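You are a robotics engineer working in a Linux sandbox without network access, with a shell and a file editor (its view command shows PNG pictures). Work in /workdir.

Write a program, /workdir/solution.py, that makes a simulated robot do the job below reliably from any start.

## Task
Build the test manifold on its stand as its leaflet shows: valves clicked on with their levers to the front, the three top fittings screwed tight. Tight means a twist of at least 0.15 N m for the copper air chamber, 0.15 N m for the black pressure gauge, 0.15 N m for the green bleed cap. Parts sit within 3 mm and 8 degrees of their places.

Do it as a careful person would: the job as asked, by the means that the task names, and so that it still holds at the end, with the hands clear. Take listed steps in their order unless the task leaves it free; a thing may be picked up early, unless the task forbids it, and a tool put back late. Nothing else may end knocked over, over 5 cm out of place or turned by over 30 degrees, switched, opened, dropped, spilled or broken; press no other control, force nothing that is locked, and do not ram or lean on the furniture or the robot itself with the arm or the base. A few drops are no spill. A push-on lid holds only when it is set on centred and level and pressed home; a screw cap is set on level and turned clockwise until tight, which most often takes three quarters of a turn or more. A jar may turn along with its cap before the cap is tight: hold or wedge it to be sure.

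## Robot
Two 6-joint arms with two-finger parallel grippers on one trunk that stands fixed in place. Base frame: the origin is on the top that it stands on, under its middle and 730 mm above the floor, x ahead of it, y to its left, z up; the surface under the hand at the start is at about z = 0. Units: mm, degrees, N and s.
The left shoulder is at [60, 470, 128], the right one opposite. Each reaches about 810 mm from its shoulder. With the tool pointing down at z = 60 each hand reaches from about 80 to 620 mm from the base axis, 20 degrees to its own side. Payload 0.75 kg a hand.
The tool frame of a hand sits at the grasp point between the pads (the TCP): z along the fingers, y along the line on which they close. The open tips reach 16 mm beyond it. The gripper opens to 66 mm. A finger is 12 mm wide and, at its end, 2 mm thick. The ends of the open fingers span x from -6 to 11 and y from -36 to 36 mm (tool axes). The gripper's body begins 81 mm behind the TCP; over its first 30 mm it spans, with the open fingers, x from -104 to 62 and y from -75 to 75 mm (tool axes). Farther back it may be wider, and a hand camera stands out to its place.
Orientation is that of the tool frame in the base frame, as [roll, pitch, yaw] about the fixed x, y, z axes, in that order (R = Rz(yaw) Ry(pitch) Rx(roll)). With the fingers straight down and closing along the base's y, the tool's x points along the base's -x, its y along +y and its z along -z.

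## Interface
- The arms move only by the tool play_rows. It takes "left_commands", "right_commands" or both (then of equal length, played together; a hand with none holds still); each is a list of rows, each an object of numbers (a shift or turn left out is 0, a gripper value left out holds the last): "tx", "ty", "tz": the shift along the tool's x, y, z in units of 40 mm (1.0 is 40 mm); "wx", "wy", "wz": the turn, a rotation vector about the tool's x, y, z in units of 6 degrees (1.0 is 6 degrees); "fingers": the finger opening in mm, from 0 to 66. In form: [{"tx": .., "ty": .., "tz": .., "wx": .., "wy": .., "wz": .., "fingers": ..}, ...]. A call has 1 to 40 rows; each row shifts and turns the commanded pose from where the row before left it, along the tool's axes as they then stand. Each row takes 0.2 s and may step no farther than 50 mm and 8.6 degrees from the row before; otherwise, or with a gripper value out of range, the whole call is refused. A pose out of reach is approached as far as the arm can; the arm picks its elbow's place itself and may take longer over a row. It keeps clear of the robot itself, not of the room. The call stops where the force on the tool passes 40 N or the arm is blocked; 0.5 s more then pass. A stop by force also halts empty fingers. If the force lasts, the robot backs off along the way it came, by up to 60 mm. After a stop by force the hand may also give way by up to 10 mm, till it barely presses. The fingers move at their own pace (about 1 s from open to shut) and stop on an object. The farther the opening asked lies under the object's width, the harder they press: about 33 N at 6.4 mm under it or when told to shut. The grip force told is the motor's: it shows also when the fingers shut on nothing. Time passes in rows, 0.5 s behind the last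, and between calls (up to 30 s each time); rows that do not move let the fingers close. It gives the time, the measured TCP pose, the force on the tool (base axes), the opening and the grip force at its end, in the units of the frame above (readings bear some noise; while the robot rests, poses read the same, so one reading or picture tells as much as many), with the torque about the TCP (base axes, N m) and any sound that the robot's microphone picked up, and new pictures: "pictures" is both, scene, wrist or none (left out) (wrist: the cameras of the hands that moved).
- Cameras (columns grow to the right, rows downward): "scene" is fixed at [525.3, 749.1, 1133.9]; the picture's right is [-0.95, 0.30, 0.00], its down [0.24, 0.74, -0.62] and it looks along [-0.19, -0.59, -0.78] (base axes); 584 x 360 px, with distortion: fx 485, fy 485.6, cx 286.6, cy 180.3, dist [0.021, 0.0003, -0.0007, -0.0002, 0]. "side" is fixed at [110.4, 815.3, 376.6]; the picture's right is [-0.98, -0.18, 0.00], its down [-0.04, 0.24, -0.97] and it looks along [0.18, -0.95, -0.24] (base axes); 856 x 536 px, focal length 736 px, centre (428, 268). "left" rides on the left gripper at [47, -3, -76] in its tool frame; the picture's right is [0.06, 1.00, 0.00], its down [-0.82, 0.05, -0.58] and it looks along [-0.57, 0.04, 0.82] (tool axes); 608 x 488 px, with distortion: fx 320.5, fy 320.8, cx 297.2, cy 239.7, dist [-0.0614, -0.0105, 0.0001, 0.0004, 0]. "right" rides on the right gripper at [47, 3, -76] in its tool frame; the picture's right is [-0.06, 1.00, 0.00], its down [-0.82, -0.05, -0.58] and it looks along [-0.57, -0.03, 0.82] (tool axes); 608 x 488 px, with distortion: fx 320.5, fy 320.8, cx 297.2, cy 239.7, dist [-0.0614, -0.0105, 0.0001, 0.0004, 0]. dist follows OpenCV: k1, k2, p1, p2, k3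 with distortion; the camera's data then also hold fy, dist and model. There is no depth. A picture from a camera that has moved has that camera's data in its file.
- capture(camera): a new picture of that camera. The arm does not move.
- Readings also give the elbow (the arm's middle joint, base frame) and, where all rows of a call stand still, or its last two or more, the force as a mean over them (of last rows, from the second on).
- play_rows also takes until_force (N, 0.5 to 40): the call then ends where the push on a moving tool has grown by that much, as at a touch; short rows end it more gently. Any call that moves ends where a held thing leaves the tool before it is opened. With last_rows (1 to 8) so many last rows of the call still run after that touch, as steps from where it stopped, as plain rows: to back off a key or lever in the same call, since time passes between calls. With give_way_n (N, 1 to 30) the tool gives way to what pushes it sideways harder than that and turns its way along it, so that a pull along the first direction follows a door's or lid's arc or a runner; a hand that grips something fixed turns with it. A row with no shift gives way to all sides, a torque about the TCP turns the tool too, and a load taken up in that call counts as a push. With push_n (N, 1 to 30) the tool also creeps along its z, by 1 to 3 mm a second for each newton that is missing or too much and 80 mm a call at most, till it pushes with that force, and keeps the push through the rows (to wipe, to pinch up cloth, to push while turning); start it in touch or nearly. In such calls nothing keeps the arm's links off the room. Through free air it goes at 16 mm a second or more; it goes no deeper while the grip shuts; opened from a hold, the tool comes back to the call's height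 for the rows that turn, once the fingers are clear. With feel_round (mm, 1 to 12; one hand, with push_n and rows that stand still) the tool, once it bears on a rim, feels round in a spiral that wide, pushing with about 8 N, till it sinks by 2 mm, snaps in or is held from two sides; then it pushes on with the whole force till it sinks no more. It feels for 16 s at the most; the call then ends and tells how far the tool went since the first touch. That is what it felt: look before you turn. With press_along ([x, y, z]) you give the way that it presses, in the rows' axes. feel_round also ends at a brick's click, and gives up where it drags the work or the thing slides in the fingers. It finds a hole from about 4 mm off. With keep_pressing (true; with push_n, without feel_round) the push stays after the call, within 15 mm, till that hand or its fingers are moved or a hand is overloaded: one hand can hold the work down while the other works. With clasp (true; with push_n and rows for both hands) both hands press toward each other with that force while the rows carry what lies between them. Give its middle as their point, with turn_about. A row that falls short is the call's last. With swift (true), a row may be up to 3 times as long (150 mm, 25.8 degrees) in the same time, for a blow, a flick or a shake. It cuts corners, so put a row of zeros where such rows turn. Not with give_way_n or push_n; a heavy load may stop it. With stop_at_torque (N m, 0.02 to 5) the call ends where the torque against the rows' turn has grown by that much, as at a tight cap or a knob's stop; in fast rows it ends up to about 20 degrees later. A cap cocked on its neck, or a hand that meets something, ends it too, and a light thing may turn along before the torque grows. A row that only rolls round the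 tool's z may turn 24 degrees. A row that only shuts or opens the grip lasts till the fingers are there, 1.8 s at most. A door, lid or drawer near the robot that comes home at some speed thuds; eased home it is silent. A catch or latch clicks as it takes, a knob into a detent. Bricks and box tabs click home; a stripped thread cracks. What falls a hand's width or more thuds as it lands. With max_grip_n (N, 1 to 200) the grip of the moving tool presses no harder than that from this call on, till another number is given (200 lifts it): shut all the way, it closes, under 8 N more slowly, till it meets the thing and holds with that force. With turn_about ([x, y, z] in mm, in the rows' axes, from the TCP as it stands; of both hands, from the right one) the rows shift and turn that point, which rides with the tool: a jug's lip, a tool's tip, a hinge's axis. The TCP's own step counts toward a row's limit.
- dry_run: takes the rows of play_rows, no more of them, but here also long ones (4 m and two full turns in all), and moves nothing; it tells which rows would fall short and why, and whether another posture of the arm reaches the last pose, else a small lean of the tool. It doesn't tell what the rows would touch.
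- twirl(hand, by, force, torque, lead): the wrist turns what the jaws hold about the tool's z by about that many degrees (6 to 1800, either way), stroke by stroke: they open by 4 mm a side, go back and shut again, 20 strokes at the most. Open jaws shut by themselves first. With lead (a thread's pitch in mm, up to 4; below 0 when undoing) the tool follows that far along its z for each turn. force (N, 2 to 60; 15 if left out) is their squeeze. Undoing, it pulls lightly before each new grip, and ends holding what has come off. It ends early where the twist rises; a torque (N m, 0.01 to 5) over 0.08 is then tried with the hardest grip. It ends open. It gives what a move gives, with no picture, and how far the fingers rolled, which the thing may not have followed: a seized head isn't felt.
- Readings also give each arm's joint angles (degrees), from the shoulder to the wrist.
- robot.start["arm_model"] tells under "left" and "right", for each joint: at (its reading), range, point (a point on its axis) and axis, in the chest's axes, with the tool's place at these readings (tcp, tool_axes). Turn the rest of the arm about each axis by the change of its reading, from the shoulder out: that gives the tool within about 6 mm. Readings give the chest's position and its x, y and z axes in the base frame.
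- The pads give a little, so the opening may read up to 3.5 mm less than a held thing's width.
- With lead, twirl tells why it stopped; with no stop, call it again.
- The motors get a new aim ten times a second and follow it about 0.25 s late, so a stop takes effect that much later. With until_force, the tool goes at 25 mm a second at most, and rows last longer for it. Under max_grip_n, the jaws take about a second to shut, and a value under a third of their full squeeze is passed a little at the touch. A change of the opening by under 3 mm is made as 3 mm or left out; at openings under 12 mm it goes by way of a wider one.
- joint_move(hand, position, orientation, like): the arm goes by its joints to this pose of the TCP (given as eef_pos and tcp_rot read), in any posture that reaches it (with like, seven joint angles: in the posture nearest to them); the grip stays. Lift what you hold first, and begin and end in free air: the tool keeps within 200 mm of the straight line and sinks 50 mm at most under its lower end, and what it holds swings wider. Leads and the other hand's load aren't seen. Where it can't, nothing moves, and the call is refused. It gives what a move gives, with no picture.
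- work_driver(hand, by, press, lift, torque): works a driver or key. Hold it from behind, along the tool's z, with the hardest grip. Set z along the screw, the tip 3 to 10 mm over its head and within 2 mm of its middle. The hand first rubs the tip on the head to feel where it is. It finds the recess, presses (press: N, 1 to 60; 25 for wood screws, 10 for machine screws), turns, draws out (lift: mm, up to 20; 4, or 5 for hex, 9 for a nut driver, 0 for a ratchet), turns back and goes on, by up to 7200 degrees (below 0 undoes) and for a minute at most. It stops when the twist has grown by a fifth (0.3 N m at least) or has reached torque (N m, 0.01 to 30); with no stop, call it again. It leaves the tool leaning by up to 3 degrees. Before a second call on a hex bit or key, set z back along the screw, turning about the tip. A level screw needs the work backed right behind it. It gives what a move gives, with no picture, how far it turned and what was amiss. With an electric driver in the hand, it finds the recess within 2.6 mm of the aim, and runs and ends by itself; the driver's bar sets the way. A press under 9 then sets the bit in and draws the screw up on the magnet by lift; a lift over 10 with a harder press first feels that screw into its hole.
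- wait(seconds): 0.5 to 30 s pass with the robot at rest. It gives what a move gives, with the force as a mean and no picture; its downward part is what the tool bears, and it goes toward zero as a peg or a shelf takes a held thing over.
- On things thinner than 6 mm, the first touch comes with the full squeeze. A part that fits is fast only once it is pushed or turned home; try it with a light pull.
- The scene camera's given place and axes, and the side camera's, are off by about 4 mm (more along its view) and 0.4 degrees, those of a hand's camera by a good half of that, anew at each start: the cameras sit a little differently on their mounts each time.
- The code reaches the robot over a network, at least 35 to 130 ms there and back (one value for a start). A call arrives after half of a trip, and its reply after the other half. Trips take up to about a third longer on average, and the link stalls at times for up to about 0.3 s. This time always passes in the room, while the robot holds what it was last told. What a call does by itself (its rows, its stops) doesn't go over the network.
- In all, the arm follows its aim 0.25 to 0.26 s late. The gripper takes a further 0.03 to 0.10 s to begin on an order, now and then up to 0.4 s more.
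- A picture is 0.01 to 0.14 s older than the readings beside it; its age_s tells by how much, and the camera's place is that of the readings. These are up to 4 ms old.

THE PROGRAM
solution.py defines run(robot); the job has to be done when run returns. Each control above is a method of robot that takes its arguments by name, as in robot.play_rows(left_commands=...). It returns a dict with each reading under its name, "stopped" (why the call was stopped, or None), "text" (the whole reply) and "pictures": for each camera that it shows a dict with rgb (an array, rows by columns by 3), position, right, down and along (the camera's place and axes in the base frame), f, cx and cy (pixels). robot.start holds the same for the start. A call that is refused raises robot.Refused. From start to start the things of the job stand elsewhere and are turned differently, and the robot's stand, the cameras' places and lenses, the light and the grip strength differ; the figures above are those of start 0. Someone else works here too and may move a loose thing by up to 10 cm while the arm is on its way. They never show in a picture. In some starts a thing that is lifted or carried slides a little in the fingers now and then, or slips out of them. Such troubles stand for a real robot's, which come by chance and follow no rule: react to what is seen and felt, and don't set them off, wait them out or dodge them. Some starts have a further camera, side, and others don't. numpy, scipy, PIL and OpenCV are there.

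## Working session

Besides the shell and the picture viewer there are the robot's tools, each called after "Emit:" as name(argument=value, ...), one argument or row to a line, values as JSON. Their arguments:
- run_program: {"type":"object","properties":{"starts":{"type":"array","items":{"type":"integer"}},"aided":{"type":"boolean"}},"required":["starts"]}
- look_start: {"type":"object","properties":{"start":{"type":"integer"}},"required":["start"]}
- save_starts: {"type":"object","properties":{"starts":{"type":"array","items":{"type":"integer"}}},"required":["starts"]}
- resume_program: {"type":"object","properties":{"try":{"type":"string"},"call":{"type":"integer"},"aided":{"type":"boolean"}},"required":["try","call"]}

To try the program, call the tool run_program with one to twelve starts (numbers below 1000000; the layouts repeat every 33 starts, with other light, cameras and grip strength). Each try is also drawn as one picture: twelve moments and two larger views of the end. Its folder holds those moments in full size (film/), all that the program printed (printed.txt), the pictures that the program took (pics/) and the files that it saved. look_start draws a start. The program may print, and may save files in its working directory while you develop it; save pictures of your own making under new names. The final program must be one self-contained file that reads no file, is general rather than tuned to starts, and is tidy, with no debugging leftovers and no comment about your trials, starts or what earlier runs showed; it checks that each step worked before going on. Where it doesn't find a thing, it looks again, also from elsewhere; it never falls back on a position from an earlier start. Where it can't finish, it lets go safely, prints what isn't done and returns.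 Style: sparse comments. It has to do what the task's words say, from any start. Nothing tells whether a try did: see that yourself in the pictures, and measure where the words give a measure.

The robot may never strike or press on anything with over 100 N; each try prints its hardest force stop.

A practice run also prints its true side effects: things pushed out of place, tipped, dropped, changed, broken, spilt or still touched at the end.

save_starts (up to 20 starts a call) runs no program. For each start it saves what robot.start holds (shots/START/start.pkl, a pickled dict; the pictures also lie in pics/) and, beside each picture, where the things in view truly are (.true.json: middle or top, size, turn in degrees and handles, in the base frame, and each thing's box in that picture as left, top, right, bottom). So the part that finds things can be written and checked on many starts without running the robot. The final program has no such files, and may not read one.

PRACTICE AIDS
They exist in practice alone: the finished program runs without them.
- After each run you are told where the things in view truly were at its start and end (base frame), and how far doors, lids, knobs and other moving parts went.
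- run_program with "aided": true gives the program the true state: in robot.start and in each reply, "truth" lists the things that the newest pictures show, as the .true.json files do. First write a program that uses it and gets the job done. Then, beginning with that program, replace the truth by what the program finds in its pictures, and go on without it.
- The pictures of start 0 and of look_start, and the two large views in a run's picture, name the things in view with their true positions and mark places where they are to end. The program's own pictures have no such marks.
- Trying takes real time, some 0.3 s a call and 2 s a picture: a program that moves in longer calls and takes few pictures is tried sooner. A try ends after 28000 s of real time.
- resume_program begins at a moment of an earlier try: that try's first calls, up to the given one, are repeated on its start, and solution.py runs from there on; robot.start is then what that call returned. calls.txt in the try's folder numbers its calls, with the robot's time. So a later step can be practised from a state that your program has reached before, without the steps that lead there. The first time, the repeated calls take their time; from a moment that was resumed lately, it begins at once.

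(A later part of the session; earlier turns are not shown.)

```bash
cd /workdir; cat src/k_hands.py
```

```text
# ---------------------------------------------------------------- handling

PARK = {'left': frame(rz(-30) @ DOWN, (230, 340, 270)), 'right': frame(rz(30) @ DOWN, (230, -400, 270))}
SIGHT = unit(vec(-1, 0, 1))
SEARCH_SPOTS = corners((160, 330, 490), (-460, -280, -100, 80, 240), (0,))
FOAM_GRIP = 4


def play_in_fingers(local, axis, amount):
    """How a held part may have slid, swung and rolled."""
    A, along, across = carry(np.eye(3), PAD, local[:3, 3]), local[:3, :3] @ axis, min(amount, 2.5)
    slide, roll = np.r_[amount * along, 0, 0, 0], np.r_[0, 0, 0, 3 * amount * along]
    swings = spread(across, 0.1 * amount, across, 0.4 * amount, 2.5 * amount, 0.4 * amount)
    return A @ (swings + np.outer(slide, slide) + np.outer(roll, roll)) @ A.T


class Hands:
    """Moves, looks, grasps and handovers, each of them checked."""

    def __init__(self, world):
        self.world, self.tried = world, []

    def load(self, arm):
        return next((thing for thing in self.world.known() if thing.holder is arm), None)

    def check(self, arm):
        thing, stopped = self.load(arm), arm.stopped
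        if thing is not None and (stopped or arm.gap < thing.gap - 4):
            arm.wait_for_fingers()
            thing.gap = arm.gap
            if arm.gap < 9:
                self.world.lose(thing)
                raise Trouble(f'the {thing.name} slipped out')
        if stopped:
            raise Trouble(f'the {arm.side} arm was stopped: {stopped}')

    def go(self, arm, q, fingers=None):
        if q is None:
            raise Trouble('out of reach')
        stops = [q] if np.abs(q - arm.q).max() < 1 else Room(self.world, arm).route(q, max(arm.gap, fingers or 0))
        if stops is None:
            raise Trouble('no free way')
        arm.play([stop for stop in stops for _ in range(3)][:-2], fingers=fingers, step=45 if self.load(arm) is None else 30)
        self.check(arm)

    def park(self, arm):
        if apart(arm.pose, PARK[arm.side])[0] > 25:
            self.go(arm, arm.joints_for(PARK[arm.side]))

    def slide(self, arm, T, step=15):
        path = arm.line(arm.pose, T)
        if path is None:
            raise Trouble('out of reach')
        arm.play(path[1:], step=step)
        self.check(arm)

    def settle(self, arm, T, tolerance, step=10):
        """Slides to a pose and corrects what is left; raises if something is in the way."""
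        run_up = between(T, arm.pose, 7 / max(apart(arm.pose, T)[0], 7))
        self.slide(arm, T, step)
        for _ in range(3):
            path = [arm.joints_for(U) for U in (run_up, run_up, T)]
            if max(apart(arm.pose, T)) < tolerance or apart(arm.pose, T)[0] > 9 or any(q is None for q in path):
                break
            arm.play(path, step=8)
            self.check(arm)
        if apart(arm.pose, T)[0] > 4:
            raise Trouble(f'the {arm.side} hand met something')

    def retreat(self, arm, way, far):
        """Slides along a direction, as far as the arm's reach allows."""
        for share in (1, 0.7, 0.45, 0.25):
            T = shifted(arm.pose, share * far * way)
            if arm.line(arm.pose, T, 1) is not None:
                return self.slide(arm, T, 10)

    def withdraw(self, arm):
        """Brings a hand out of a tight place after a step has failed."""
        arm.ease()
        if self.load(arm) is not None and self.load(arm).fast:
            self.world.put_down(self.load(arm), spread(2, 3))
        if self.load(arm) is None and arm.grip > 1.5 and arm.gap > 5:
            arm.fingers(max(arm.gap + 2 * SPARE, 40 if arm.gap > 20 else 0))
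        for _ in range(3):
            if Room(self.world, arm).gaps([arm.q], arm.gap)[0] > 12:
                break
            if self.load(arm) is None:
                return self.retreat(arm, -arm.pose[:3, 2], BACK)
            self.retreat(arm, EZ, 35)

    # looking

    def snap(self, arm):
        reply = arm.send([arm.aim], picture=True)
        return self.world.develop(arm, reply['pictures'][arm.side])

    def view(self, point, sights, far=230, slope=65):
        return self.snap(self.vantage(point, sights, far, slope))

    def vantage(self, point, sights, far, slope, more_solids=()):
        """Aims a free hand's camera at a point, from a side that is not yet among the sights; gives the arm."""
        options = []
        for arm in self.world.arms.values():
            for yaw, tip, more in itertools.product(turns(12), (-40, -20, 0, 20, 35), (0, 60, 140)):
                R = rz(yaw) @ ry(tip) @ DOWN
                sight = R @ SIGHT
                T = frame(R, point - (far + more) * sight - R @ arm.mount[:3, 3])
                q = None if self.load(arm) is not None or T[2, 3] < 135 else arm.joints_for(T, 6)
                if q is not None:
                    cost = strain_of(q) + np.abs(q - arm.q).sum() / 500 + more / 130 + abs(45 + tip - slope) / 50
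                    cost += RNG.uniform(0, 0.2) + 2 * sum(max(0, 1 - angle(sight, old) / 55) for old in sights)
                    options.append((cost, arm, q, sight, far + more))
        for _, arm, q, sight, reach in sorted(options, key=lambda option: option[0])[:80]:
            parked = arm_solids(arm.mate, arm.mate.joints_for(PARK[arm.mate.side]), 66)
            room = Room(self.world, arm, [self.load(arm.mate)], parked if self.load(arm.mate) is None else None)
            room.solids += more_solids
            if room.gaps([q], 66)[0] > 25 and clearance(room.solids, point - np.outer(np.arange(70, reach, 15), sight)) > 12:
                if self.load(arm.mate) is None:
                    self.park(arm.mate)
                self.go(arm, q, 66)
                sights.append(sight)
                return arm
        raise Trouble('no place to look from')

    def sight(self, photo, thing):
        """Measures a loose part, along with what is built."""
        self.world.observe_built(photo, thing)
        seen = self.world.observe(photo, thing, [NUDGED])
        trace('photo', photo, 'sight')
        return seen

    def confirm(self, thing, slope=65):
        """Looks at a part from other sides; gives up its place if it is not there."""
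        sights = []
        if not any(self.sight(self.view(thing.pose[:3, 3], sights, 190, slope), thing) for _ in range(2)):
            self.world.lose(thing)
            raise Trouble(f'the {thing.name} is not where it was')

    def search(self, thing, patience=99):
        """Looks for what is lost, beginning where this part was last seen."""
        world, spots = self.world, list(SEARCH_SPOTS)
        if thing.last_seen is None:
            spots = [spot for spot in world.table.unexplained() if spot[1] < 320] + spots
        else:
            spots = [thing.last_seen] + sorted(spots, key=lambda spot: norm(spot - thing.last_seen))
        for spot in spots[:patience]:
            photos, sights = [], []
            with contextlib.suppress(Trouble):
                for _ in range(3 if spot is spots[0] else 2):
                    photos.append(self.view(spot + 20 * EZ, sights, 280))
                    world.observe(photos[-1], world.stand)
                    world.check_loose(photos[-1])
            if photos:
                world.find_lost(photos)
                for photo in photos:
                    trace('photo', photo, 'search')
            if thing.local is not None:
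                return

    def see_load(self, thing, photo, slight=0.6):
        """Measures how a held part sits in the fingers."""
        slightly, *widely = (play_in_fingers(thing.local, thing.grasp.axis, amount) for amount in (slight, 4, 12))
        self.world.loosen(thing, slightly)
        seen = self.world.observe(photo, thing, widely)
        trace('photo', photo, 'load')
        return seen

    # grasping

    def take_hold(self, arm, thing, grasp):
        foam = thing.sort == 'sleeve'
        arm.fingers(0, max_grip_n=FOAM_GRIP if foam else 200)
        arm.wait_for_fingers()
        trace('grip', thing.name, grasp.width, arm.gap, arm.grip)
        if not grasp.width - (14 if foam else 7) < arm.gap < grasp.width + 5:
            raise Trouble(f'the {thing.name} was missed')
        local = inv(arm.pose) @ thing.pose
        middle = apply(local, apply(grasp.pose, PAD))
        axis, across = local[:3, :3] @ grasp.axis, local[:3, :3] @ grasp.pose[:3, 1]
        turn = swing(across, EY) if grasp.flat else swing(axis, axis * (1, 0, 1))
        local = shifted(turned(local, turn, middle), -middle[1] * EY)
        if thing.round:
            local[:3, 0], local[:3, 1] = np.cross(EY, local[:3, 2]), EY
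        self.world.put(thing, local, play_in_fingers(local, grasp.axis, 1.4) + spread(0.4, 1), arm)
        thing.grasp, thing.gap, thing.seated = grasp, arm.gap, False

    def take(self, arm, thing, grasp, opening, still_free=lambda: True):
        """Closes a hand on a part that rests somewhere."""
        world = self.world
        for again in (False, True):
            self.park(arm.mate)
            T = thing.pose @ grasp.pose
            far = next((far for far in (BACK, 45) if arm.joints_for(backed(T, far), 1) is not None), 35)
            self.go(arm, arm.joints_for(backed(T, far)), opening)
            photo, lost = self.snap(arm), len(world.lost())
            world.loosen(thing, spread(0.5, 1))
            if self.sight(photo, thing) or again:
                break
            self.confirm(thing)
        world.check_loose(photo)
        if len(world.lost()) > lost or not still_free():
            raise Trouble('things have moved')
        T = thing.pose @ grasp.pose
        self.tried.append((arm, thing, grasp))
        self.settle(arm, backed(T, 30), 2.0, 15)
        self.settle(arm, T, 1.2)
        self.take_hold(arm, thing, grasp)

    def hand_over(self, giver, thing, grasp, meeting):
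        taker, hold = giver.mate, thing.local
        self.tried.append((taker, thing, grasp))
        self.park(taker)
        self.go(giver, giver.joints_for(meeting @ inv(thing.local)))
        self.see_load(thing, self.snap(giver))
        self.go(taker, taker.joints_for(backed(thing.pose @ grasp.pose, BACK)), grasp.opening)
        seen = self.see_load(thing, self.snap(taker))
        if apart(hold, thing.local)[0] > 5 or apart(hold, thing.local)[1] > 12:
            raise Trouble(f'the {thing.name} has slid in the fingers')
        self.settle(taker, backed(thing.pose @ grasp.pose, 32), 2.0, 15)
        if not self.see_load(thing, self.snap(taker)) and not seen:
            raise Trouble(f'the {thing.name} is not seen in the hand')
        self.settle(taker, backed(thing.pose @ grasp.pose, 28), 2.0)
        self.settle(taker, thing.pose @ grasp.pose, 1.2, 8)
        opening = thing.grasp.opening
        self.take_hold(taker, thing, grasp)
        giver.fingers(opening)
        self.retreat(giver, -giver.pose[:3, 2], BACK)
        self.check(taker)
        self.see_load(thing, self.snap(giver))
        self.see_load(thing, self.snap(taker))

    def planner(self, goal):
        return Planner(self.world, goal, self.tried)

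    def fetch(self, planner):
        """Gets a part into a hand that can set it in; gives the goal's variant for that."""
        thing = planner.thing
        if thing.holder is None:
            cost, arm, grasp, opening = planner.pick
            trace('pick', thing.name, cost, arm and arm.side, grasp and grasp.key)
            if arm is None:
                raise Cramped(f'there is no way to take the {thing.name}')
            self.take(arm, thing, grasp, opening, lambda: planner.reach_in(arm, grasp)[1] is not None)
            self.retreat(arm, EZ, LIFT)
        self.see_load(thing, self.snap(thing.holder))
        for passes in (2, 2, 1, 0):
            arm, hold = thing.holder, Grasp(inv(thing.local), thing.grasp.width)
            cost, grasp, meeting = planner.onward(arm, hold, passes)
            trace('onward', cost, grasp and grasp.key, hold.pose[:3, 3], hold.pose[:3, 2])
            if cost == np.inf:
                break
            if grasp is None:
                return planner.seat(arm, hold)[1]
            self.hand_over(arm, thing, grasp, meeting)
        raise Cramped(f'there is no way to bring the {thing.name}')

    def take_in_place(self, goal):
        """Takes hold of a part in its seat, a clicked valve by its lever; gives its variant."""
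        thing, planner = goal.thing, self.planner(goal)
        planner.grasps = [grasp for grasp in planner.grasps if grasp.flat == (goal.clicks and thing.fast)]
        arm = min(planner.rooms, key=lambda arm: planner.best_final(arm)[0])
        grasp = planner.best_final(arm)[1]
        if grasp is None:
            raise Trouble(f'there is no way to take the {thing.name}')
        thing.local = thing.local @ inv(goal.nearest()) @ planner.seat(arm, grasp)[1]
        self.take(arm, thing, grasp, grasp.opening)
        return goal.nearest()
```

```bash
cd /workdir; cat src/j_plan.py
```

```text
# ---------------------------------------------------------------- planning grasps

PAD = vec(2.0, 0, 8)
BACK, LIFT, SPARE, HOVER = 55.0, 45.0, 6.0, 14.0
THREAD, LEAD = 4.0, 1.35
CAMERA = vec(47, 0, -76)
ALONG_TUBE = frame(ry(90), (0, 0, 2))
# stretches to take a part by: their axis, their half width, and places along it with a cost each
VALVE_GRIPS = [(np.eye(4), 13.3, [(25, 0), (-25, 0)]), (np.eye(4), 15.9, [(-2, 0)]),
               (frame(None, 6.4 * EX), 22.3, [(0, 0.8)]), (frame(None, 7.7 * EX), 21.0, [(21, 0.9)])]
GRIPS = {
    'red': VALVE_GRIPS, 'yellow': VALVE_GRIPS, 'blue': VALVE_GRIPS,
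    'pipe': [(np.eye(4), 7.6, [(33, 0), (-33, 0), (10, 0.1), (-10, 0.1)])],
    'sleeve': [(np.eye(4), 16.8, [(15, 0), (-15, 0)])],
    'header': [(ALONG_TUBE, 12.8, [(0, 0), (40, 1), (-40, 1)]), (np.eye(4), 13.1, [(-23, 0.2)])],
    'chamber': [(np.eye(4), 13.1, [(16, 0), (-6, 0.1)])],
    'gauge': [(np.eye(4), 24.7, [(9.5, 0)]), (np.eye(4), 11.2, [(-12, 0.4)])],
    'cap': [(np.eye(4), 15.1, [(10, 0), (7, 0.1)]), (np.eye(4), 11.1, [(-8, 0.2)])],
}
END_ON = {'pipe': 2.5, 'sleeve': 1.0, 'chamber': 1.0}
MEETING_PLACES = [(215, 0, 215), (215, 90, 200), (215, -90, 200), (300, 130, 230), (180, 0, 300), (300, 60, 380)]


class Grasp:
    """A pose of the tool in a part's frame."""

    def __init__(self, pose, width, cost=0.0, key=None, axis=EZ, flat=False):
        self.pose, self.width, self.cost, self.key, self.axis, self.flat = pose, width, cost, key, axis, flat
        self.opening = min(66.0, width + 2 * SPARE)


def backed(T, far):
    return shifted(T, -far * T[:3, 2])


def list_grasps(thing):
    found, shape = [], thing.free_kind.shape
    for axis, radius, places in GRIPS[thing.sort]:
        hand = np.vstack([hand_points(2 * radius + 2.5), hand_points(2 * radius + 2 * SPARE)])
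        radii = np.r_[BEAD_RADII * (BEADS[:, 2] < -45), BEAD_RADII + 2.5]
        for (place, cost), lean, depth in itertools.product(places, range(-165, 181, 15), (0, 3.5)):
            key, flat = (radius, place, lean, depth), axis[0, 3] > 0
            poses = [axis @ frame(R, place * EZ - R @ (PAD + depth * EZ))
                     for R in (rz(turn) @ ry(lean) @ DOWN for turn in ((90, 270) if flat else turns(24)))]
            end_on = abs(wrap(angle(apply(poses[0], CAMERA), axis[:3, 2]), 180))
            cost += depth * (0.1 if radius < 10 else 0.3) + END_ON.get(thing.sort, 0) * max(0, 1 - end_on / 28)
            X = np.array([apply(T, hand) for T in poses[:1 if thing.round else 24]])
            gaps = clearance([(shape, np.eye(4))], X, radii, 2.0)
            found += [Grasp(T, 2 * radius, cost, key if thing.round else key + (k,), axis[:3, 2], flat)
                      for k, T in enumerate(poses) if gaps[0 if thing.round else k] > 0]
    return found


def strain_of(q):
    """A cost for postures near the joints' limits."""
    return max(0.0, 1 - slack(q) / 20) ** 2 + 0.15 * (q[3] / 90) ** 2 + 0.05 * (q[5] / 150) ** 4


class Planner:
    """Chooses the grasps by which a part gets from where it is to a goal, with handovers if need be."""

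    def __init__(self, world, goal, tried=(), more=()):
        thing = goal.thing
        self.world, self.thing, self.goal, self.tried = world, thing, goal, tried
        thing.free_kind.grasps = self.grasps = getattr(thing.free_kind, 'grasps', None) or list_grasps(thing)
        self.rooms = {arm: Room(world, arm, [thing], beside=[]) for arm in world.arms.values()}
        self.reached, self.seats, self.onwards, self.finals, self.more = {}, {}, {}, {}, more

    def price(self, arm, grasp):
        """A grasp's own cost, raised where one like it has been tried."""
        return grasp.cost + sum(0.7 * max(0, 1 - sum(apart(grasp.pose, old.pose)) / 70)
                                for who, thing, old in self.tried if who is arm and thing is self.thing)

    def ways(self, arm, grasp):
        if grasp.key is None or (arm, grasp.key) not in self.reached:
            self.reached[arm, grasp.key] = self.goal.ways(arm, grasp)
        return self.reached[arm, grasp.key]

    def floor(self, arm, grasp):
        """A lower bound on what seat gives."""
        return min([cost for cost, _ in self.ways(arm, grasp)], default=np.inf)

    def seat(self, arm, grasp):
        """The cost of setting the part in with this grasp, and the goal's variant for that."""
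        if grasp.key is None or (arm, grasp.key) not in self.seats:
            self.seats[arm, grasp.key] = self.goal.best_way(self.rooms[arm], grasp, self.ways(arm, grasp))
        return self.seats[arm, grasp.key]

    def final_grasps(self, arm):
        """The grasps that may do for setting the part in, by a lower bound on their cost."""
        if arm not in self.finals:
            costs = [(self.price(arm, grasp) + self.floor(arm, grasp), grasp) for grasp in self.grasps]
            self.finals[arm] = sorted((pair for pair in costs if pair[0] < 8), key=lambda pair: pair[0])
        return self.finals[arm]

    def best_final(self, arm):
        best = (10.0, None)
        for floor, grasp in self.final_grasps(arm):
            if floor < best[0] and self.price(arm, grasp) + self.seat(arm, grasp)[0] < best[0]:
                best = (self.price(arm, grasp) + self.seat(arm, grasp)[0], grasp)
        return best

    def elbow_room(self, hold, grasp):
        """The gap between a hand that holds the part and one that comes to take it."""
        points = hand_points(grasp.opening)
        gap = 30.0
        for width, far, away in ((hold.width, 0, 0), (hold.opening, 0, 0), (hold.width, 25, 0), (hold.opening, 0, 25)):
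            X = apply(backed(grasp.pose, far), hand_points(grasp.width) if width > hold.width else points)
            gap = min(gap, clearance(hand_solids(backed(hold.pose, away), width), X, 1.6 * BEAD_RADII, 12.0))
            if gap < 3:
                break
        return gap

    def meeting(self, giver, hold, grasp):
        """The cost of the best pose in the air for a handover, and that pose of the part."""
        taker, a, b = giver.mate, hold.pose[:3, 2], grasp.pose[:3, 2]
        level = rotv(swing(a - b, EY if giver.side == 'right' else -EY))
        ways = [rz(yaw) @ rx(tip) @ ry(roll) @ level for yaw in (0, 25, -25) for tip in (0, 30, -30) for roll in turns(12)]
        ways = [R for R in ways if max(R[2] @ a, R[2] @ b) < 0.2]
        for k, place in enumerate(MEETING_PLACES):
            options = []
            for R in ways:
                T = frame(R, place - R @ grasp.pose[:3, 3])
                first = giver.joints_for(T @ hold.pose, 8)
                second = None if first is None else taker.joints_for(T @ grasp.pose, 8)
                if second is not None:
                    options.append((0.1 * k + strain_of(first) + strain_of(second), T, first, second))
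            for cost, T, first, second in sorted(options, key=lambda option: option[0])[:6]:
                lines = [arm.line(backed(T @ g.pose, BACK), T @ g.pose, 4) for arm, g in ((giver, hold), (taker, grasp))]
                if None in lines:
                    continue
                points = apply(T, self.thing.kind.skin)
                if min(self.rooms[giver].gaps(lines[0][::2], 66).min(), self.rooms[taker].gaps(lines[1][::2], 66).min(),
                       clearance(self.rooms[giver].solids, points), points[:, 2].min() - 40) > 20:
                    return cost, T
        return np.inf, None

    def onward(self, arm, hold, passes):
        """The cheapest way on from a hold: its cost, and the other hand's grasp and the meeting if it is needed."""
        best = (self.seat(arm, hold)[0], None, None)
        if passes == 0 or best[0] < 1:
            return best
        options = self.final_grasps(arm.mate)
        if passes > 1:
            floor, upright = 1 + self.best_final(arm)[0], hold.pose[:3, 2]
            options = options + [(floor + g.cost + 0.3 * abs(g.pose[2, 2]) + 0.1 * (1 + g.pose[:3, 2] @ upright), g)
                                 for g in self.grasps[::2] if abs(g.pose[2, 2]) < 0.6 and g.pose[:3, 2] @ upright < 0.1]
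            options.sort(key=lambda pair: pair[0])
        tried = 0
        for floor, grasp in options:
            if 1 + floor + 0.15 >= best[0] or tried > (8 if best[0] < 10 else 30):
                break
            if grasp.pose[:3, 2] @ hold.pose[:3, 2] > 0.5:
                continue
            gap = self.elbow_room(hold, grasp)
            if gap < 3:
                continue
            cost = 1 + self.price(arm.mate, grasp) + 0.7 * (1 - gap / 12) ** 2
            rest = self.onward_cached(arm.mate, grasp, passes - 1)
            tried += 0.25
            if cost + rest + 0.15 < min(best[0], 10):
                tried += 0.75
                extra, T = self.meeting(arm, hold, grasp)
                if cost + rest + extra < best[0]:
                    best = (cost + rest + extra, grasp, T)
        return best

    def onward_cached(self, arm, grasp, passes):
        if (arm, grasp.key, passes) not in self.onwards:
            self.onwards[arm, grasp.key, passes] = self.onward(arm, grasp, passes)[0]
        return self.onwards[arm, grasp.key, passes]

    def reach_in(self, arm, grasp):
        """The cost of taking the part up from where it lies with this grasp, and the opening to come with."""
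        T, room = self.thing.pose @ grasp.pose, Room(self.world, arm, [self.thing], list(self.more))
        lines = arm.line(backed(T, BACK), T, 3), arm.line(T, shifted(T, LIFT * EZ), 3)
        if None in lines:
            return np.inf, None
        for opening, least in ((grasp.opening, 1.5), (grasp.width + SPARE, -2.5)):
            gap = room.gaps(lines[0][-1:], opening, 10.0)[0]
            if gap > least:
                gap = min(gap, room.gaps(lines[0][:-1] + lines[1][1:], opening, 10.0).min())
            if gap > least:
                above = [q for q in (arm.joints_for(shifted(backed(T, BACK), z * EZ)) for z in (0, 40, 80)) if q is not None]
                cost = 0.8 * (1 - min(gap, 8) / 8) ** 2 + 0.6 * (1 - max(0, room.gaps(above, opening).min()) / 30) ** 2
                return cost + 0.4 * (opening < grasp.opening) + (3 - gap / 2) * (gap < 1.5), opening
        return np.inf, None

    def pick(self):
        """The best first grasp: its whole cost, the arm, the grasp and the opening."""
        options, pose = [], self.thing.pose
        floors = {arm: self.best_final(arm)[0] for arm in self.rooms}
        for grasp in self.grasps:
            T = pose @ grasp.pose
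            lean = angle(T[:3, 2], -EZ)
            for arm in self.rooms if lean < 80 else ():
                q = arm.joints_for(T, 3)
                if q is not None:
                    cost = self.price(arm, grasp) + (lean / 60) ** 2 + 0.5 * (T[2, 1] / 0.5) ** 2 + strain_of(q)
                    floor = min(max(self.floor(arm, grasp), floors[arm] - cost), 1.15 + floors[arm.mate], 2.3 + floors[arm])
                    options.append((cost + floor, cost, arm, grasp))
        best = (10.0, None, None, None)
        for floor, cost, arm, grasp in sorted(options, key=lambda option: option[0]):
            if floor >= best[0] - 0.1:
                break
            passes = 2 if best[1] is None or len(self.onwards) < 80 else 0
            if cost + (self.onwards.get((arm, grasp.key, 2), 0) if passes else self.floor(arm, grasp)) < best[0]:
                extra, opening = self.reach_in(arm, grasp)
                if floor + extra < best[0] and cost + extra + self.onward_cached(arm, grasp, passes) < best[0]:
                    best = (cost + extra + self.onward_cached(arm, grasp, passes), arm, grasp, opening)
        return best


class Goal:
    """Where a part is to sit, and how far over that it starts to go in."""

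    def __init__(self, thing, anchor, place, variants, entry=0.0, lean=60.0):
        self.thing, self.anchor, self.place, self.variants = thing, anchor, place, variants
        self.entry, self.lean = entry, lean
        self.threaded, self.clicks = (entry > 0 and thing.sort in sorts for sorts in (FITTINGS, VALVES))

    @property
    def pose(self):
        return self.anchor.pose @ self.place

    def nearest(self):
        """The variant to which the part's present pose is nearest."""
        R = self.pose[:3, :3].T @ self.thing.pose[:3, :3]
        return self.variants[(self.variants[:, :3, :3] * R).sum((1, 2)).argmax()]

    def error(self):
        """How far the part is beside and above its place, and by how much it is turned."""
        twist = twist_from(self.pose @ self.nearest(), self.thing.pose)
        return norm(twist[:2]), twist[2], norm(twist[3:5] if self.thing.round else twist[3:])

    def turned(self, T, by):
        """A tool pose turned clockwise about the seat's line."""
        return turned(T, -by * EZ, self.pose[:3, 3])

    def sweep(self, room, T, opening, step=15):
        """How far back and how far on the hand is free to turn about the seat's line."""
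        arm, ends = room.arm, []
        for sign in (-1, 1):
            path = [arm.joints_for(T)]
            while len(path) * step < 300:
                q = arm.joints_for(shifted(self.turned(T, sign * step * len(path)), 1.5 * EZ), 4)
                if q is None or np.abs(q - path[-1]).max() > 3 * step or room.gaps([q], opening, 10.0)[0] < 3:
                    break
                path.append(q)
            ends.append(sign * step * (len(path) - 1))
        return ends

    def ways(self, arm, grasp):
        """The best few variants that the arm reaches with this grasp, with their costs."""
        options = []
        for variant in self.variants[(self.variants[:, 2, :3] @ grasp.pose[:3, 2]) < -math.cos(math.radians(1.65 * self.lean))]:
            T = self.pose @ variant @ grasp.pose
            ends = [arm.joints_for(shifted(T, rise * EZ), 4) for rise in (-3, self.entry + HOVER)]
            if ends[0] is not None and ends[1] is not None:
                cost = (angle(T[:3, 2], -EZ) / self.lean) ** 2 + strain_of(ends[0]) + strain_of(ends[1])
                low = apply(variant @ grasp.pose, PAD)[2] < 0 and self.thing.sort == 'sleeve'
                options.append((cost + 0.7 * (self.clicks and grasp.width > 30) + 0.8 * low, variant))
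        options.sort(key=lambda option: option[0])
        return options[:4] + options[4::2 + 2 * self.threaded]

    def best_way(self, room, grasp, ways):
        """The cheapest of these ways in which the hand keeps clear."""
        arm, best = room.arm, (np.inf, None)
        for cost, variant in ways:
            if cost > best[0] - 0.05:
                break
            T = self.pose @ variant @ grasp.pose
            lines = arm.line(T, shifted(T, (self.entry + HOVER) * EZ), 3), arm.line(T, backed(T, 35), 3)
            gap = 0 if None in lines else room.gaps(lines[0][::2] + lines[1][1:], grasp.opening, 10.0).min()
            cost += 0.8 * (1 - gap / 10) ** 2
            if gap > 2 and cost < best[0] and self.threaded:
                low, high = self.sweep(room, shifted(T, THREAD * EZ), grasp.opening, 20)
                cost += np.inf if high - low < 40 else 50 / (high - low) + 0.3 * (high < 40) + 2 * (grasp.width < 24)
            if gap > 2 and cost < best[0]:
                best = (cost, variant)
        return best
```

```bash
cd /workdir; cat src/h_world.py
```

```text
# ---------------------------------------------------------------- what is known

ARM_DOUBT = np.r_[1.0, 0.3, 0.3, 3.0, 2.5, 3.0, 5, 5, 3, [0.7] * 3, [0.25] * 3]
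WOBBLE = spread(0.45, 0.12)
MODEL_ERROR = spread(0.2, 0.3)
NUDGED = spread(6, 6, 2, 8, 8, 12)


def carry(R, origin, point):
    """Takes a twist about origin, in axes R, to the same about point in base axes."""
    return np.block([[R, np.radians(np.cross(R.T, point - origin)).T], [np.zeros((3, 3)), R]])


class Thing:
    def __init__(self, name, kinds, slot):
        self.name, self.sort, self.slot = name, name.split()[0], slice(slot, slot + 6)
        self.free_kind = kinds[self.sort]
        self.round = self.sort in ('pipe', 'sleeve') + FITTINGS
        spins = turns(24) if self.round else (0, 180) if self.sort == 'header' else (0,)
        flips = (0, 180) if self.sort in ('pipe', 'sleeve') else (0,)
        self.symmetries = np.array([frame(rz(a) @ rx(b)) for a in spins for b in flips])
        self.local, self.holder, self.seated, self.fast = None, None, False, False
        self.grasp, self.gap, self.last_seen = None, 0.0, None

    @property
    def kind(self):
        return squeezed_sleeve(round(self.holder.gap)) if self.holder and self.sort == 'sleeve' else self.free_kind

    @property
    def pose(self):
        return self.local if self.holder is None else self.holder.pose @ self.local


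class World:
    """A Kalman filter over both arms' errors and all things' poses, fed by the hand cameras."""

    def __init__(self, robot):
        self.robot, self.kinds = robot, make_kinds()
        self.arms = {side: Arm(robot, side) for side in SHOULDER}
        self.slots = {'left': 0, 'right': 21}
        names = ['stand', 'pipe 1', 'pipe 2', 'pipe 3', 'header', 'red', 'yellow', 'blue',
                 'chamber', 'gauge', 'cap', 'sleeve 1', 'sleeve 2']
        self.things = {name: Thing(name, self.kinds, 42 + 6 * k) for k, name in enumerate(names)}
        self.stand = self.things['stand']
        self.cov = np.zeros((42 + 6 * len(names),) * 2)
        self.wood, self.last_q, self.boards, self.table = {}, {}, [], None
        self.left, self.right = self.arms['left'], self.arms['right']
        self.left.mate, self.right.mate = self.right, self.left
        for side, arm in self.arms.items():
            k = self.slots[side]
            self.cov[k:k + 15, k:k + 15] = np.diag(ARM_DOUBT ** 2)
            self.cov[k + 15:k + 21, k + 15:k + 21] = WOBBLE
            self.last_q[side] = arm.q
            self.find_mount(arm, robot.start['pictures'][side])
        self.put(self.stand, frame(None, (340, -145, 0)), spread(30, 45, 0.01, 0.01, 0.01, 2))

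    def find_mount(self, arm, shot):
        """Where the camera sits on the hand, from the fingers' edges."""
        photo, shape = Photo(shot), Shape()
        self.wood[arm.side] = photo.wood
        photo.pose = inv(arm.pose) @ photo.told
        for k in (1, -1):
            shift = k * arm.gap / 2 * EY - photo.pose[:3, 3]
            shape.block(FINGER * (1, k, 1) + shift, DARK).rod(3, 26, 15, HIDDEN, (20, 0, -53) + shift, k * EY)
            shape.block(corners((-25, 24), (3 * k, 26 * k), (-75, -46)) + shift, HIDDEN)
        T, shape = frame(None, photo.pose[:3, 3]), shape.done()
        fit = max((Fit(shape, [photo], shifted(T, d), T, spread(2.3, 0.25), (14, 14, 10, 8, 6, 4, 3, 3))
                   for d in [np.zeros(3), *4.5 * sphere_points(12)]), key=Fit.worth)
        trace('mount', arm.side, fit)
        arm.mount = T @ inv(fit.pose) @ photo.pose

    def known(self):
        return [thing for thing in self.things.values() if thing.local is not None]

    def lost(self):
        return [thing for thing in self.things.values() if thing.local is None]

    @property
    def obstacles(self):
        return FIXTURES if self.table is None else self.table.solids

    def lose(self, thing):
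        thing.last_seen, thing.seated, thing.fast = thing.pose[:3, 3] * (1, 1, 0), False, False
        self.put(thing, None, spread(0))

    def put(self, thing, local, cov, holder=None, ties=None):
        """Gives a thing a new place; ties tell how that place moves with the other unknowns."""
        thing.local, thing.holder = local, holder
        ties = np.zeros((6, len(self.cov))) if ties is None else ties
        shared = ties @ self.cov
        self.cov[thing.slot], self.cov[:, thing.slot] = shared, shared.T
        self.cov[thing.slot, thing.slot] = shared @ ties.T + cov

    def put_on(self, anchor, thing, pose, cov):
        ties = np.zeros((6, len(self.cov)))
        ties[:, anchor.slot] = carry(np.eye(3), anchor.pose[:3, 3], pose[:3, 3])
        self.put(thing, pose, cov, ties=ties)

    def put_down(self, thing, cov):
        self.put(thing, thing.pose, cov, ties=self.tool_rates(thing.holder, thing.holder.q, thing.pose[:3, 3]))

    def loosen(self, thing, cov):
        self.cov[thing.slot, thing.slot] += cov

    def tool_rates(self, arm, q, point):
        T, axes, points = chain(arm.side, q + arm.offsets)
        A, k = np.zeros((6, len(self.cov))), self.slots[arm.side]
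        A[:, k:k + 6] = np.vstack([np.radians(np.cross(axes, point - points - arm.base)).T, axes.T])
        A[:3, k + 6:k + 9] = np.eye(3)
        A[:, k + 15:k + 21] = carry(np.eye(3), T[:3, 3], point)
        return A

    def rates(self, photo, thing):
        """How the thing's pose, seen from the photo's camera, moves with each unknown."""
        arm, point = photo.arm, thing.pose[:3, 3]
        A, k = -self.tool_rates(arm, photo.q, point), self.slots[arm.side]
        A[:, k + 9:k + 15] = -carry(arm.pose_at(photo.q)[:3, :3], photo.pose[:3, 3], point)
        if thing.holder is None:
            A[:, thing.slot] = np.eye(6)
        else:
            A += self.tool_rates(thing.holder, thing.holder.q, point)
            A[:, thing.slot] = carry(thing.holder.pose[:3, :3], point, point)
        return A

    def correct(self, step):
        for side, arm in self.arms.items():
            d = step[self.slots[side]:]
            arm.offsets, arm.base, arm.wobble = arm.offsets + d[:6], arm.base + d[6:9], arm.wobble + d[15:21]
            arm.mount = moved(arm.mount, d[9:15])
        for thing in self.known():
            thing.local = moved(thing.local, step[thing.slot])

    def fade(self, arm, q):
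        """The part of an arm's error that no model holds fades as the arm moves away."""
        keep = math.exp(-norm(q - self.last_q[arm.side]) / 25)
        s = slice(self.slots[arm.side] + 15, self.slots[arm.side] + 21)
        arm.wobble, self.last_q[arm.side] = arm.wobble * keep, q
        self.cov[s] *= keep
        self.cov[:, s] *= keep
        self.cov[s, s] += (1 - keep ** 2) * WOBBLE

    def develop(self, arm, shot):
        photo = Photo(shot, level=self.wood[arm.side])
        other = arm.mate
        photo.arm, photo.q, photo.gap = arm, arm.q, arm.gap
        photo.beside = other.q, other.gap
        self.fade(other, other.q)
        self.recall(photo)
        for shape, T in photo.screens[:2]:
            photo.blank_out(shape, T, photo.map)
        photo.left = photo.map.copy()
        if not any(thing.holder is other for thing in self.known()):
            for shape, T in photo.screens[2:]:
                photo.blank_out(shape, T, photo.left)
        return photo

    def recall(self, photo):
        self.fade(photo.arm, photo.q)
        self.aim(photo)

    def aim(self, photo):
        """Sets the photo's camera, and the hands that hide things from it, by the present estimate."""
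        own, far = photo.arm.pose_at(photo.q), photo.arm.mate.pose_at(photo.beside[0])
        photo.pose = own @ photo.arm.mount
        photo.screens = [(shape, T @ frame(None, k * gap / 2 * EY)) for T, gap in ((own, photo.gap), (far, photo.beside[1]))
                         for k, shape in FINGER_SCREENS.items()] + [(HAND_SCREEN, far)]

    def around(self, thing, T):
        scene = [(t.kind.shape, t.pose) for t in self.known() if t is not thing] + self.boards
        return [(shape, U) for shape, U in scene if norm(U[:3, 3] - T[:3, 3]) < 150 + shape.radius]

    def in_view(self, photo, thing):
        """The share of a thing that a photo should show."""
        cloud = thing.kind.skin
        X = apply(inv(photo.pose) @ thing.pose, cloud[::1 + len(cloud) // 60])
        shown = (X[:, 2] > 25) & photo.within(photo.to_pixels(X))
        if shown.any():
            shown &= photo.cast(photo.screens + self.around(thing, thing.pose), unit(X))[0] > np.linalg.norm(X, axis=1) - 3
        return float(shown.mean())

    def measure(self, photo, thing, leeway=0 * EYE6):
        """Fits the thing in the photo, near to where it is expected."""
        A, kind, mean = self.rates(photo, thing), thing.kind, thing.pose
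        cov = A @ self.cov @ A.T + A[:, thing.slot] @ leeway @ A[:, thing.slot].T + MODEL_ERROR
        doubt = math.sqrt(np.trace(cov[:3, :3]) + np.trace(cov[3:, 3:]) * (kind.shape.radius / 100) ** 2)
        pixels = doubt * photo.f[0] / max(norm(mean[:3, 3] - photo.pose[:3, 3]), 100)
        starts = [mean]
        if pixels > 7:
            poses = moved(mean, draws(cov, 2000 if pixels > 30 else 400))
            near = np.linalg.inv(np.linalg.inv(cov) + np.linalg.inv(spread(8, 8)))
            starts = [polish(kind, [photo], poses[kind.evidence(photo, poses)[0].argmax()], near)[0], mean]
        reaches, others = (10, 7, 5, 4, 3, 3) if pixels > 3.5 else (5, 4, 3, 3), self.around(thing, mean)
        best = max((Fit(kind.shape, [photo], T, mean, cov, reaches, others) for T in starts), key=Fit.worth)
        axis = best.pose[:3, 2]
        steps = int(min(4, math.sqrt(axis @ cov[3:, 3:] @ axis) / 2.4)) * (thing.sort in VALVES)
        spun = [moved(best.pose, np.r_[0, 0, 0, 6 * k * axis]) for k in range(-steps, steps + 1) if k]
        return max([best] + [Fit(kind.shape, [photo], T, mean, cov, (7, 5, 4, 3), others) for T in spun], key=Fit.worth)

    def absorb(self, photo, thing, fit):
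        blunt = np.linalg.inv(np.eye(6) + fit.info @ MODEL_ERROR)
        info, pull = blunt @ fit.info, blunt @ fit.pull
        camera, total = photo.pose, np.zeros(len(self.cov))
        for _ in range(3):
            back = camera @ inv(photo.pose)
            A = np.kron(np.eye(2), back[:3, :3]) @ self.rates(photo, thing)
            gain = self.cov @ A.T @ np.linalg.inv(np.eye(6) + info @ A @ self.cov @ A.T)
            step = gain @ (pull - info @ (twist_from(fit.pose, back @ thing.pose) - A @ total))
            self.correct(step - total)
            self.aim(photo)
            total = step
        self.cov -= gain @ info @ A @ self.cov
        self.cov = (self.cov + self.cov.T) / 2

    def observe(self, photo, thing, leeways=()):
        """Takes in what the photo shows of the thing; False if it is not there, None if out of sight."""
        if self.in_view(photo, thing) < 0.2:
            return None
        fit, taken = self.measure(photo, thing), 0 * EYE6
        for leeway in leeways:
            if fit.share < 0.8 or fit.surprise > 3:
                wider = self.measure(photo, thing, leeway)
                if wider.worth() > 1.25 * fit.worth() + 2 or (fit.surprise > 4 and wider.worth() > 0.9 * fit.worth()):
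                    fit, taken = wider, leeway
        trace('observe', thing.name + '*' * bool(taken.any()), fit)
        if fit.points < 12:
            return None
        if fit.share < (0.38 if thing.sort == 'sleeve' else 0.45) or fit.surprise > 6:
            return False
        self.loosen(thing, taken)
        self.absorb(photo, thing, fit)
        return True

    def observe_built(self, photo, but=None):
        for thing in self.known():
            if thing is not but and (thing is self.stand or thing.seated):
                self.observe(photo, thing)

    def check_loose(self, photo):
        """Gives up the places of loose parts that the photo shows to be gone."""
        for thing in self.known():
            if thing is not self.stand and thing.holder is None and not thing.seated:
                score, seen = thing.kind.evidence(photo, thing.pose[None])
                if score[0] < 0.3 * seen[0] and self.in_view(photo, thing) > 0.7 \
                        and self.observe(photo, thing, [NUDGED]) is False:
                    trace('gone', thing.name)
                    self.lose(thing)

    def calibrate(self, photos):
        """Fixes the stand and each arm's errors, beginning with the clearest picture."""
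        for arm in self.right, self.left:
            def clearness(photo):
                self.recall(photo)
                return self.measure(photo, self.stand).worth() if self.in_view(photo, self.stand) > 0.6 else 0

            for photo in sorted((photo for photo in photos if photo.arm is arm), key=clearness, reverse=True):
                self.recall(photo)
                self.observe(photo, self.stand)

    def refine(self, photos, things):
        for photo in photos:
            self.recall(photo)
            for thing in things:
                self.observe(photo, thing)

    def judge(self, thing, photos, T):
        kind = thing.kind
        views = sorted(photos, key=lambda photo: -kind.evidence(photo, T[None])[1][0])[:4]
        fit = Fit(kind.shape, views, T, T, spread(6, 15), (7, 5, 4, 3, 3), self.around(thing, T))
        score, seen = evidence(kind, photos, fit.pose[None])[:, 0]
        fit.paint, fit.merit = score / max(seen, 1), score * fit.share ** 0.5
        trace('find', thing.name, fit)
        return fit

    def find(self, thing, photos, cells):
        """Searches the photos for a thing whose place is not known."""
        kind, fits = thing.kind, []
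        for part, count in ((cells & ~self.table.on_stand, 4), (cells & self.table.on_stand, 2)):
            fits += [self.judge(thing, photos, T) for T, _ in candidates(kind, photos, ground_of(part), 2 * count)[:count]]
        if not fits:
            return False
        twins = max(fits, key=lambda fit: fit.merit).pose @ kind.twins[1:]
        for k in np.argsort(-evidence(kind, photos, twins)[0])[:3 if len(twins) > 8 else 1]:
            fits.append(self.judge(thing, photos, polish(kind, photos, twins[k], spread(2, 6), (1, 0.5))[0]))
        best = max(fits, key=lambda fit: fit.merit * (fit.paint > 0.4 and fit.share > 0.5))
        trace('best', thing.name, best)
        if best.paint <= 0.4 or best.share <= 0.5:
            return False
        self.put(thing, best.pose, 4 * np.linalg.inv(best.info + np.linalg.inv(spread(3, 8))) + spread(1.5, 2))
        return True

    def chart(self, photos):
        """Maps the table, and finds the boards and the pipes in their cups."""
        for photo in photos:
            self.recall(photo)
        self.table = Table(photos, self.stand)
        pipes = [thing for thing in self.lost() if thing.sort == 'pipe']
        for board in BOARDS:
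            T = find_board(photos, *board)
            if T is not None:
                self.boards.append((board_shape(*board[1:]), T))
                for pipe, (x, y) in zip(pipes, board[3]):
                    if self.judge(pipe, photos, T @ frame(None, (x, y, 62))).paint > 0.3:
                        self.put(pipe, T @ frame(None, (x, y, 62)), spread(2, 2, 0.4, 1, 1, 1))

    def find_lost(self, photos):
        """Searches the photos for all that has no known place."""
        lost = self.lost()
        for photo in photos:
            self.recall(photo)
        for thing in self.known():
            self.explain(thing, photos)
        cells = ndimage.binary_dilation(carve(photos)[0][..., :4].any(2), np.ones((3, 3))) & self.table.open
        for thing in lost:
            if self.find(thing, photos, cells):
                self.explain(thing, photos)
        self.table.account_for([(thing.kind.shape, thing.pose) for thing in self.known()])
        self.refine(photos, [thing for thing in lost if thing.local is not None])

    def explain(self, thing, photos):
        if thing is not self.stand:
            for photo in photos:
                photo.blank_out(thing.kind.shape, thing.pose, photo.left)


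def trace(*a):
    pass
```

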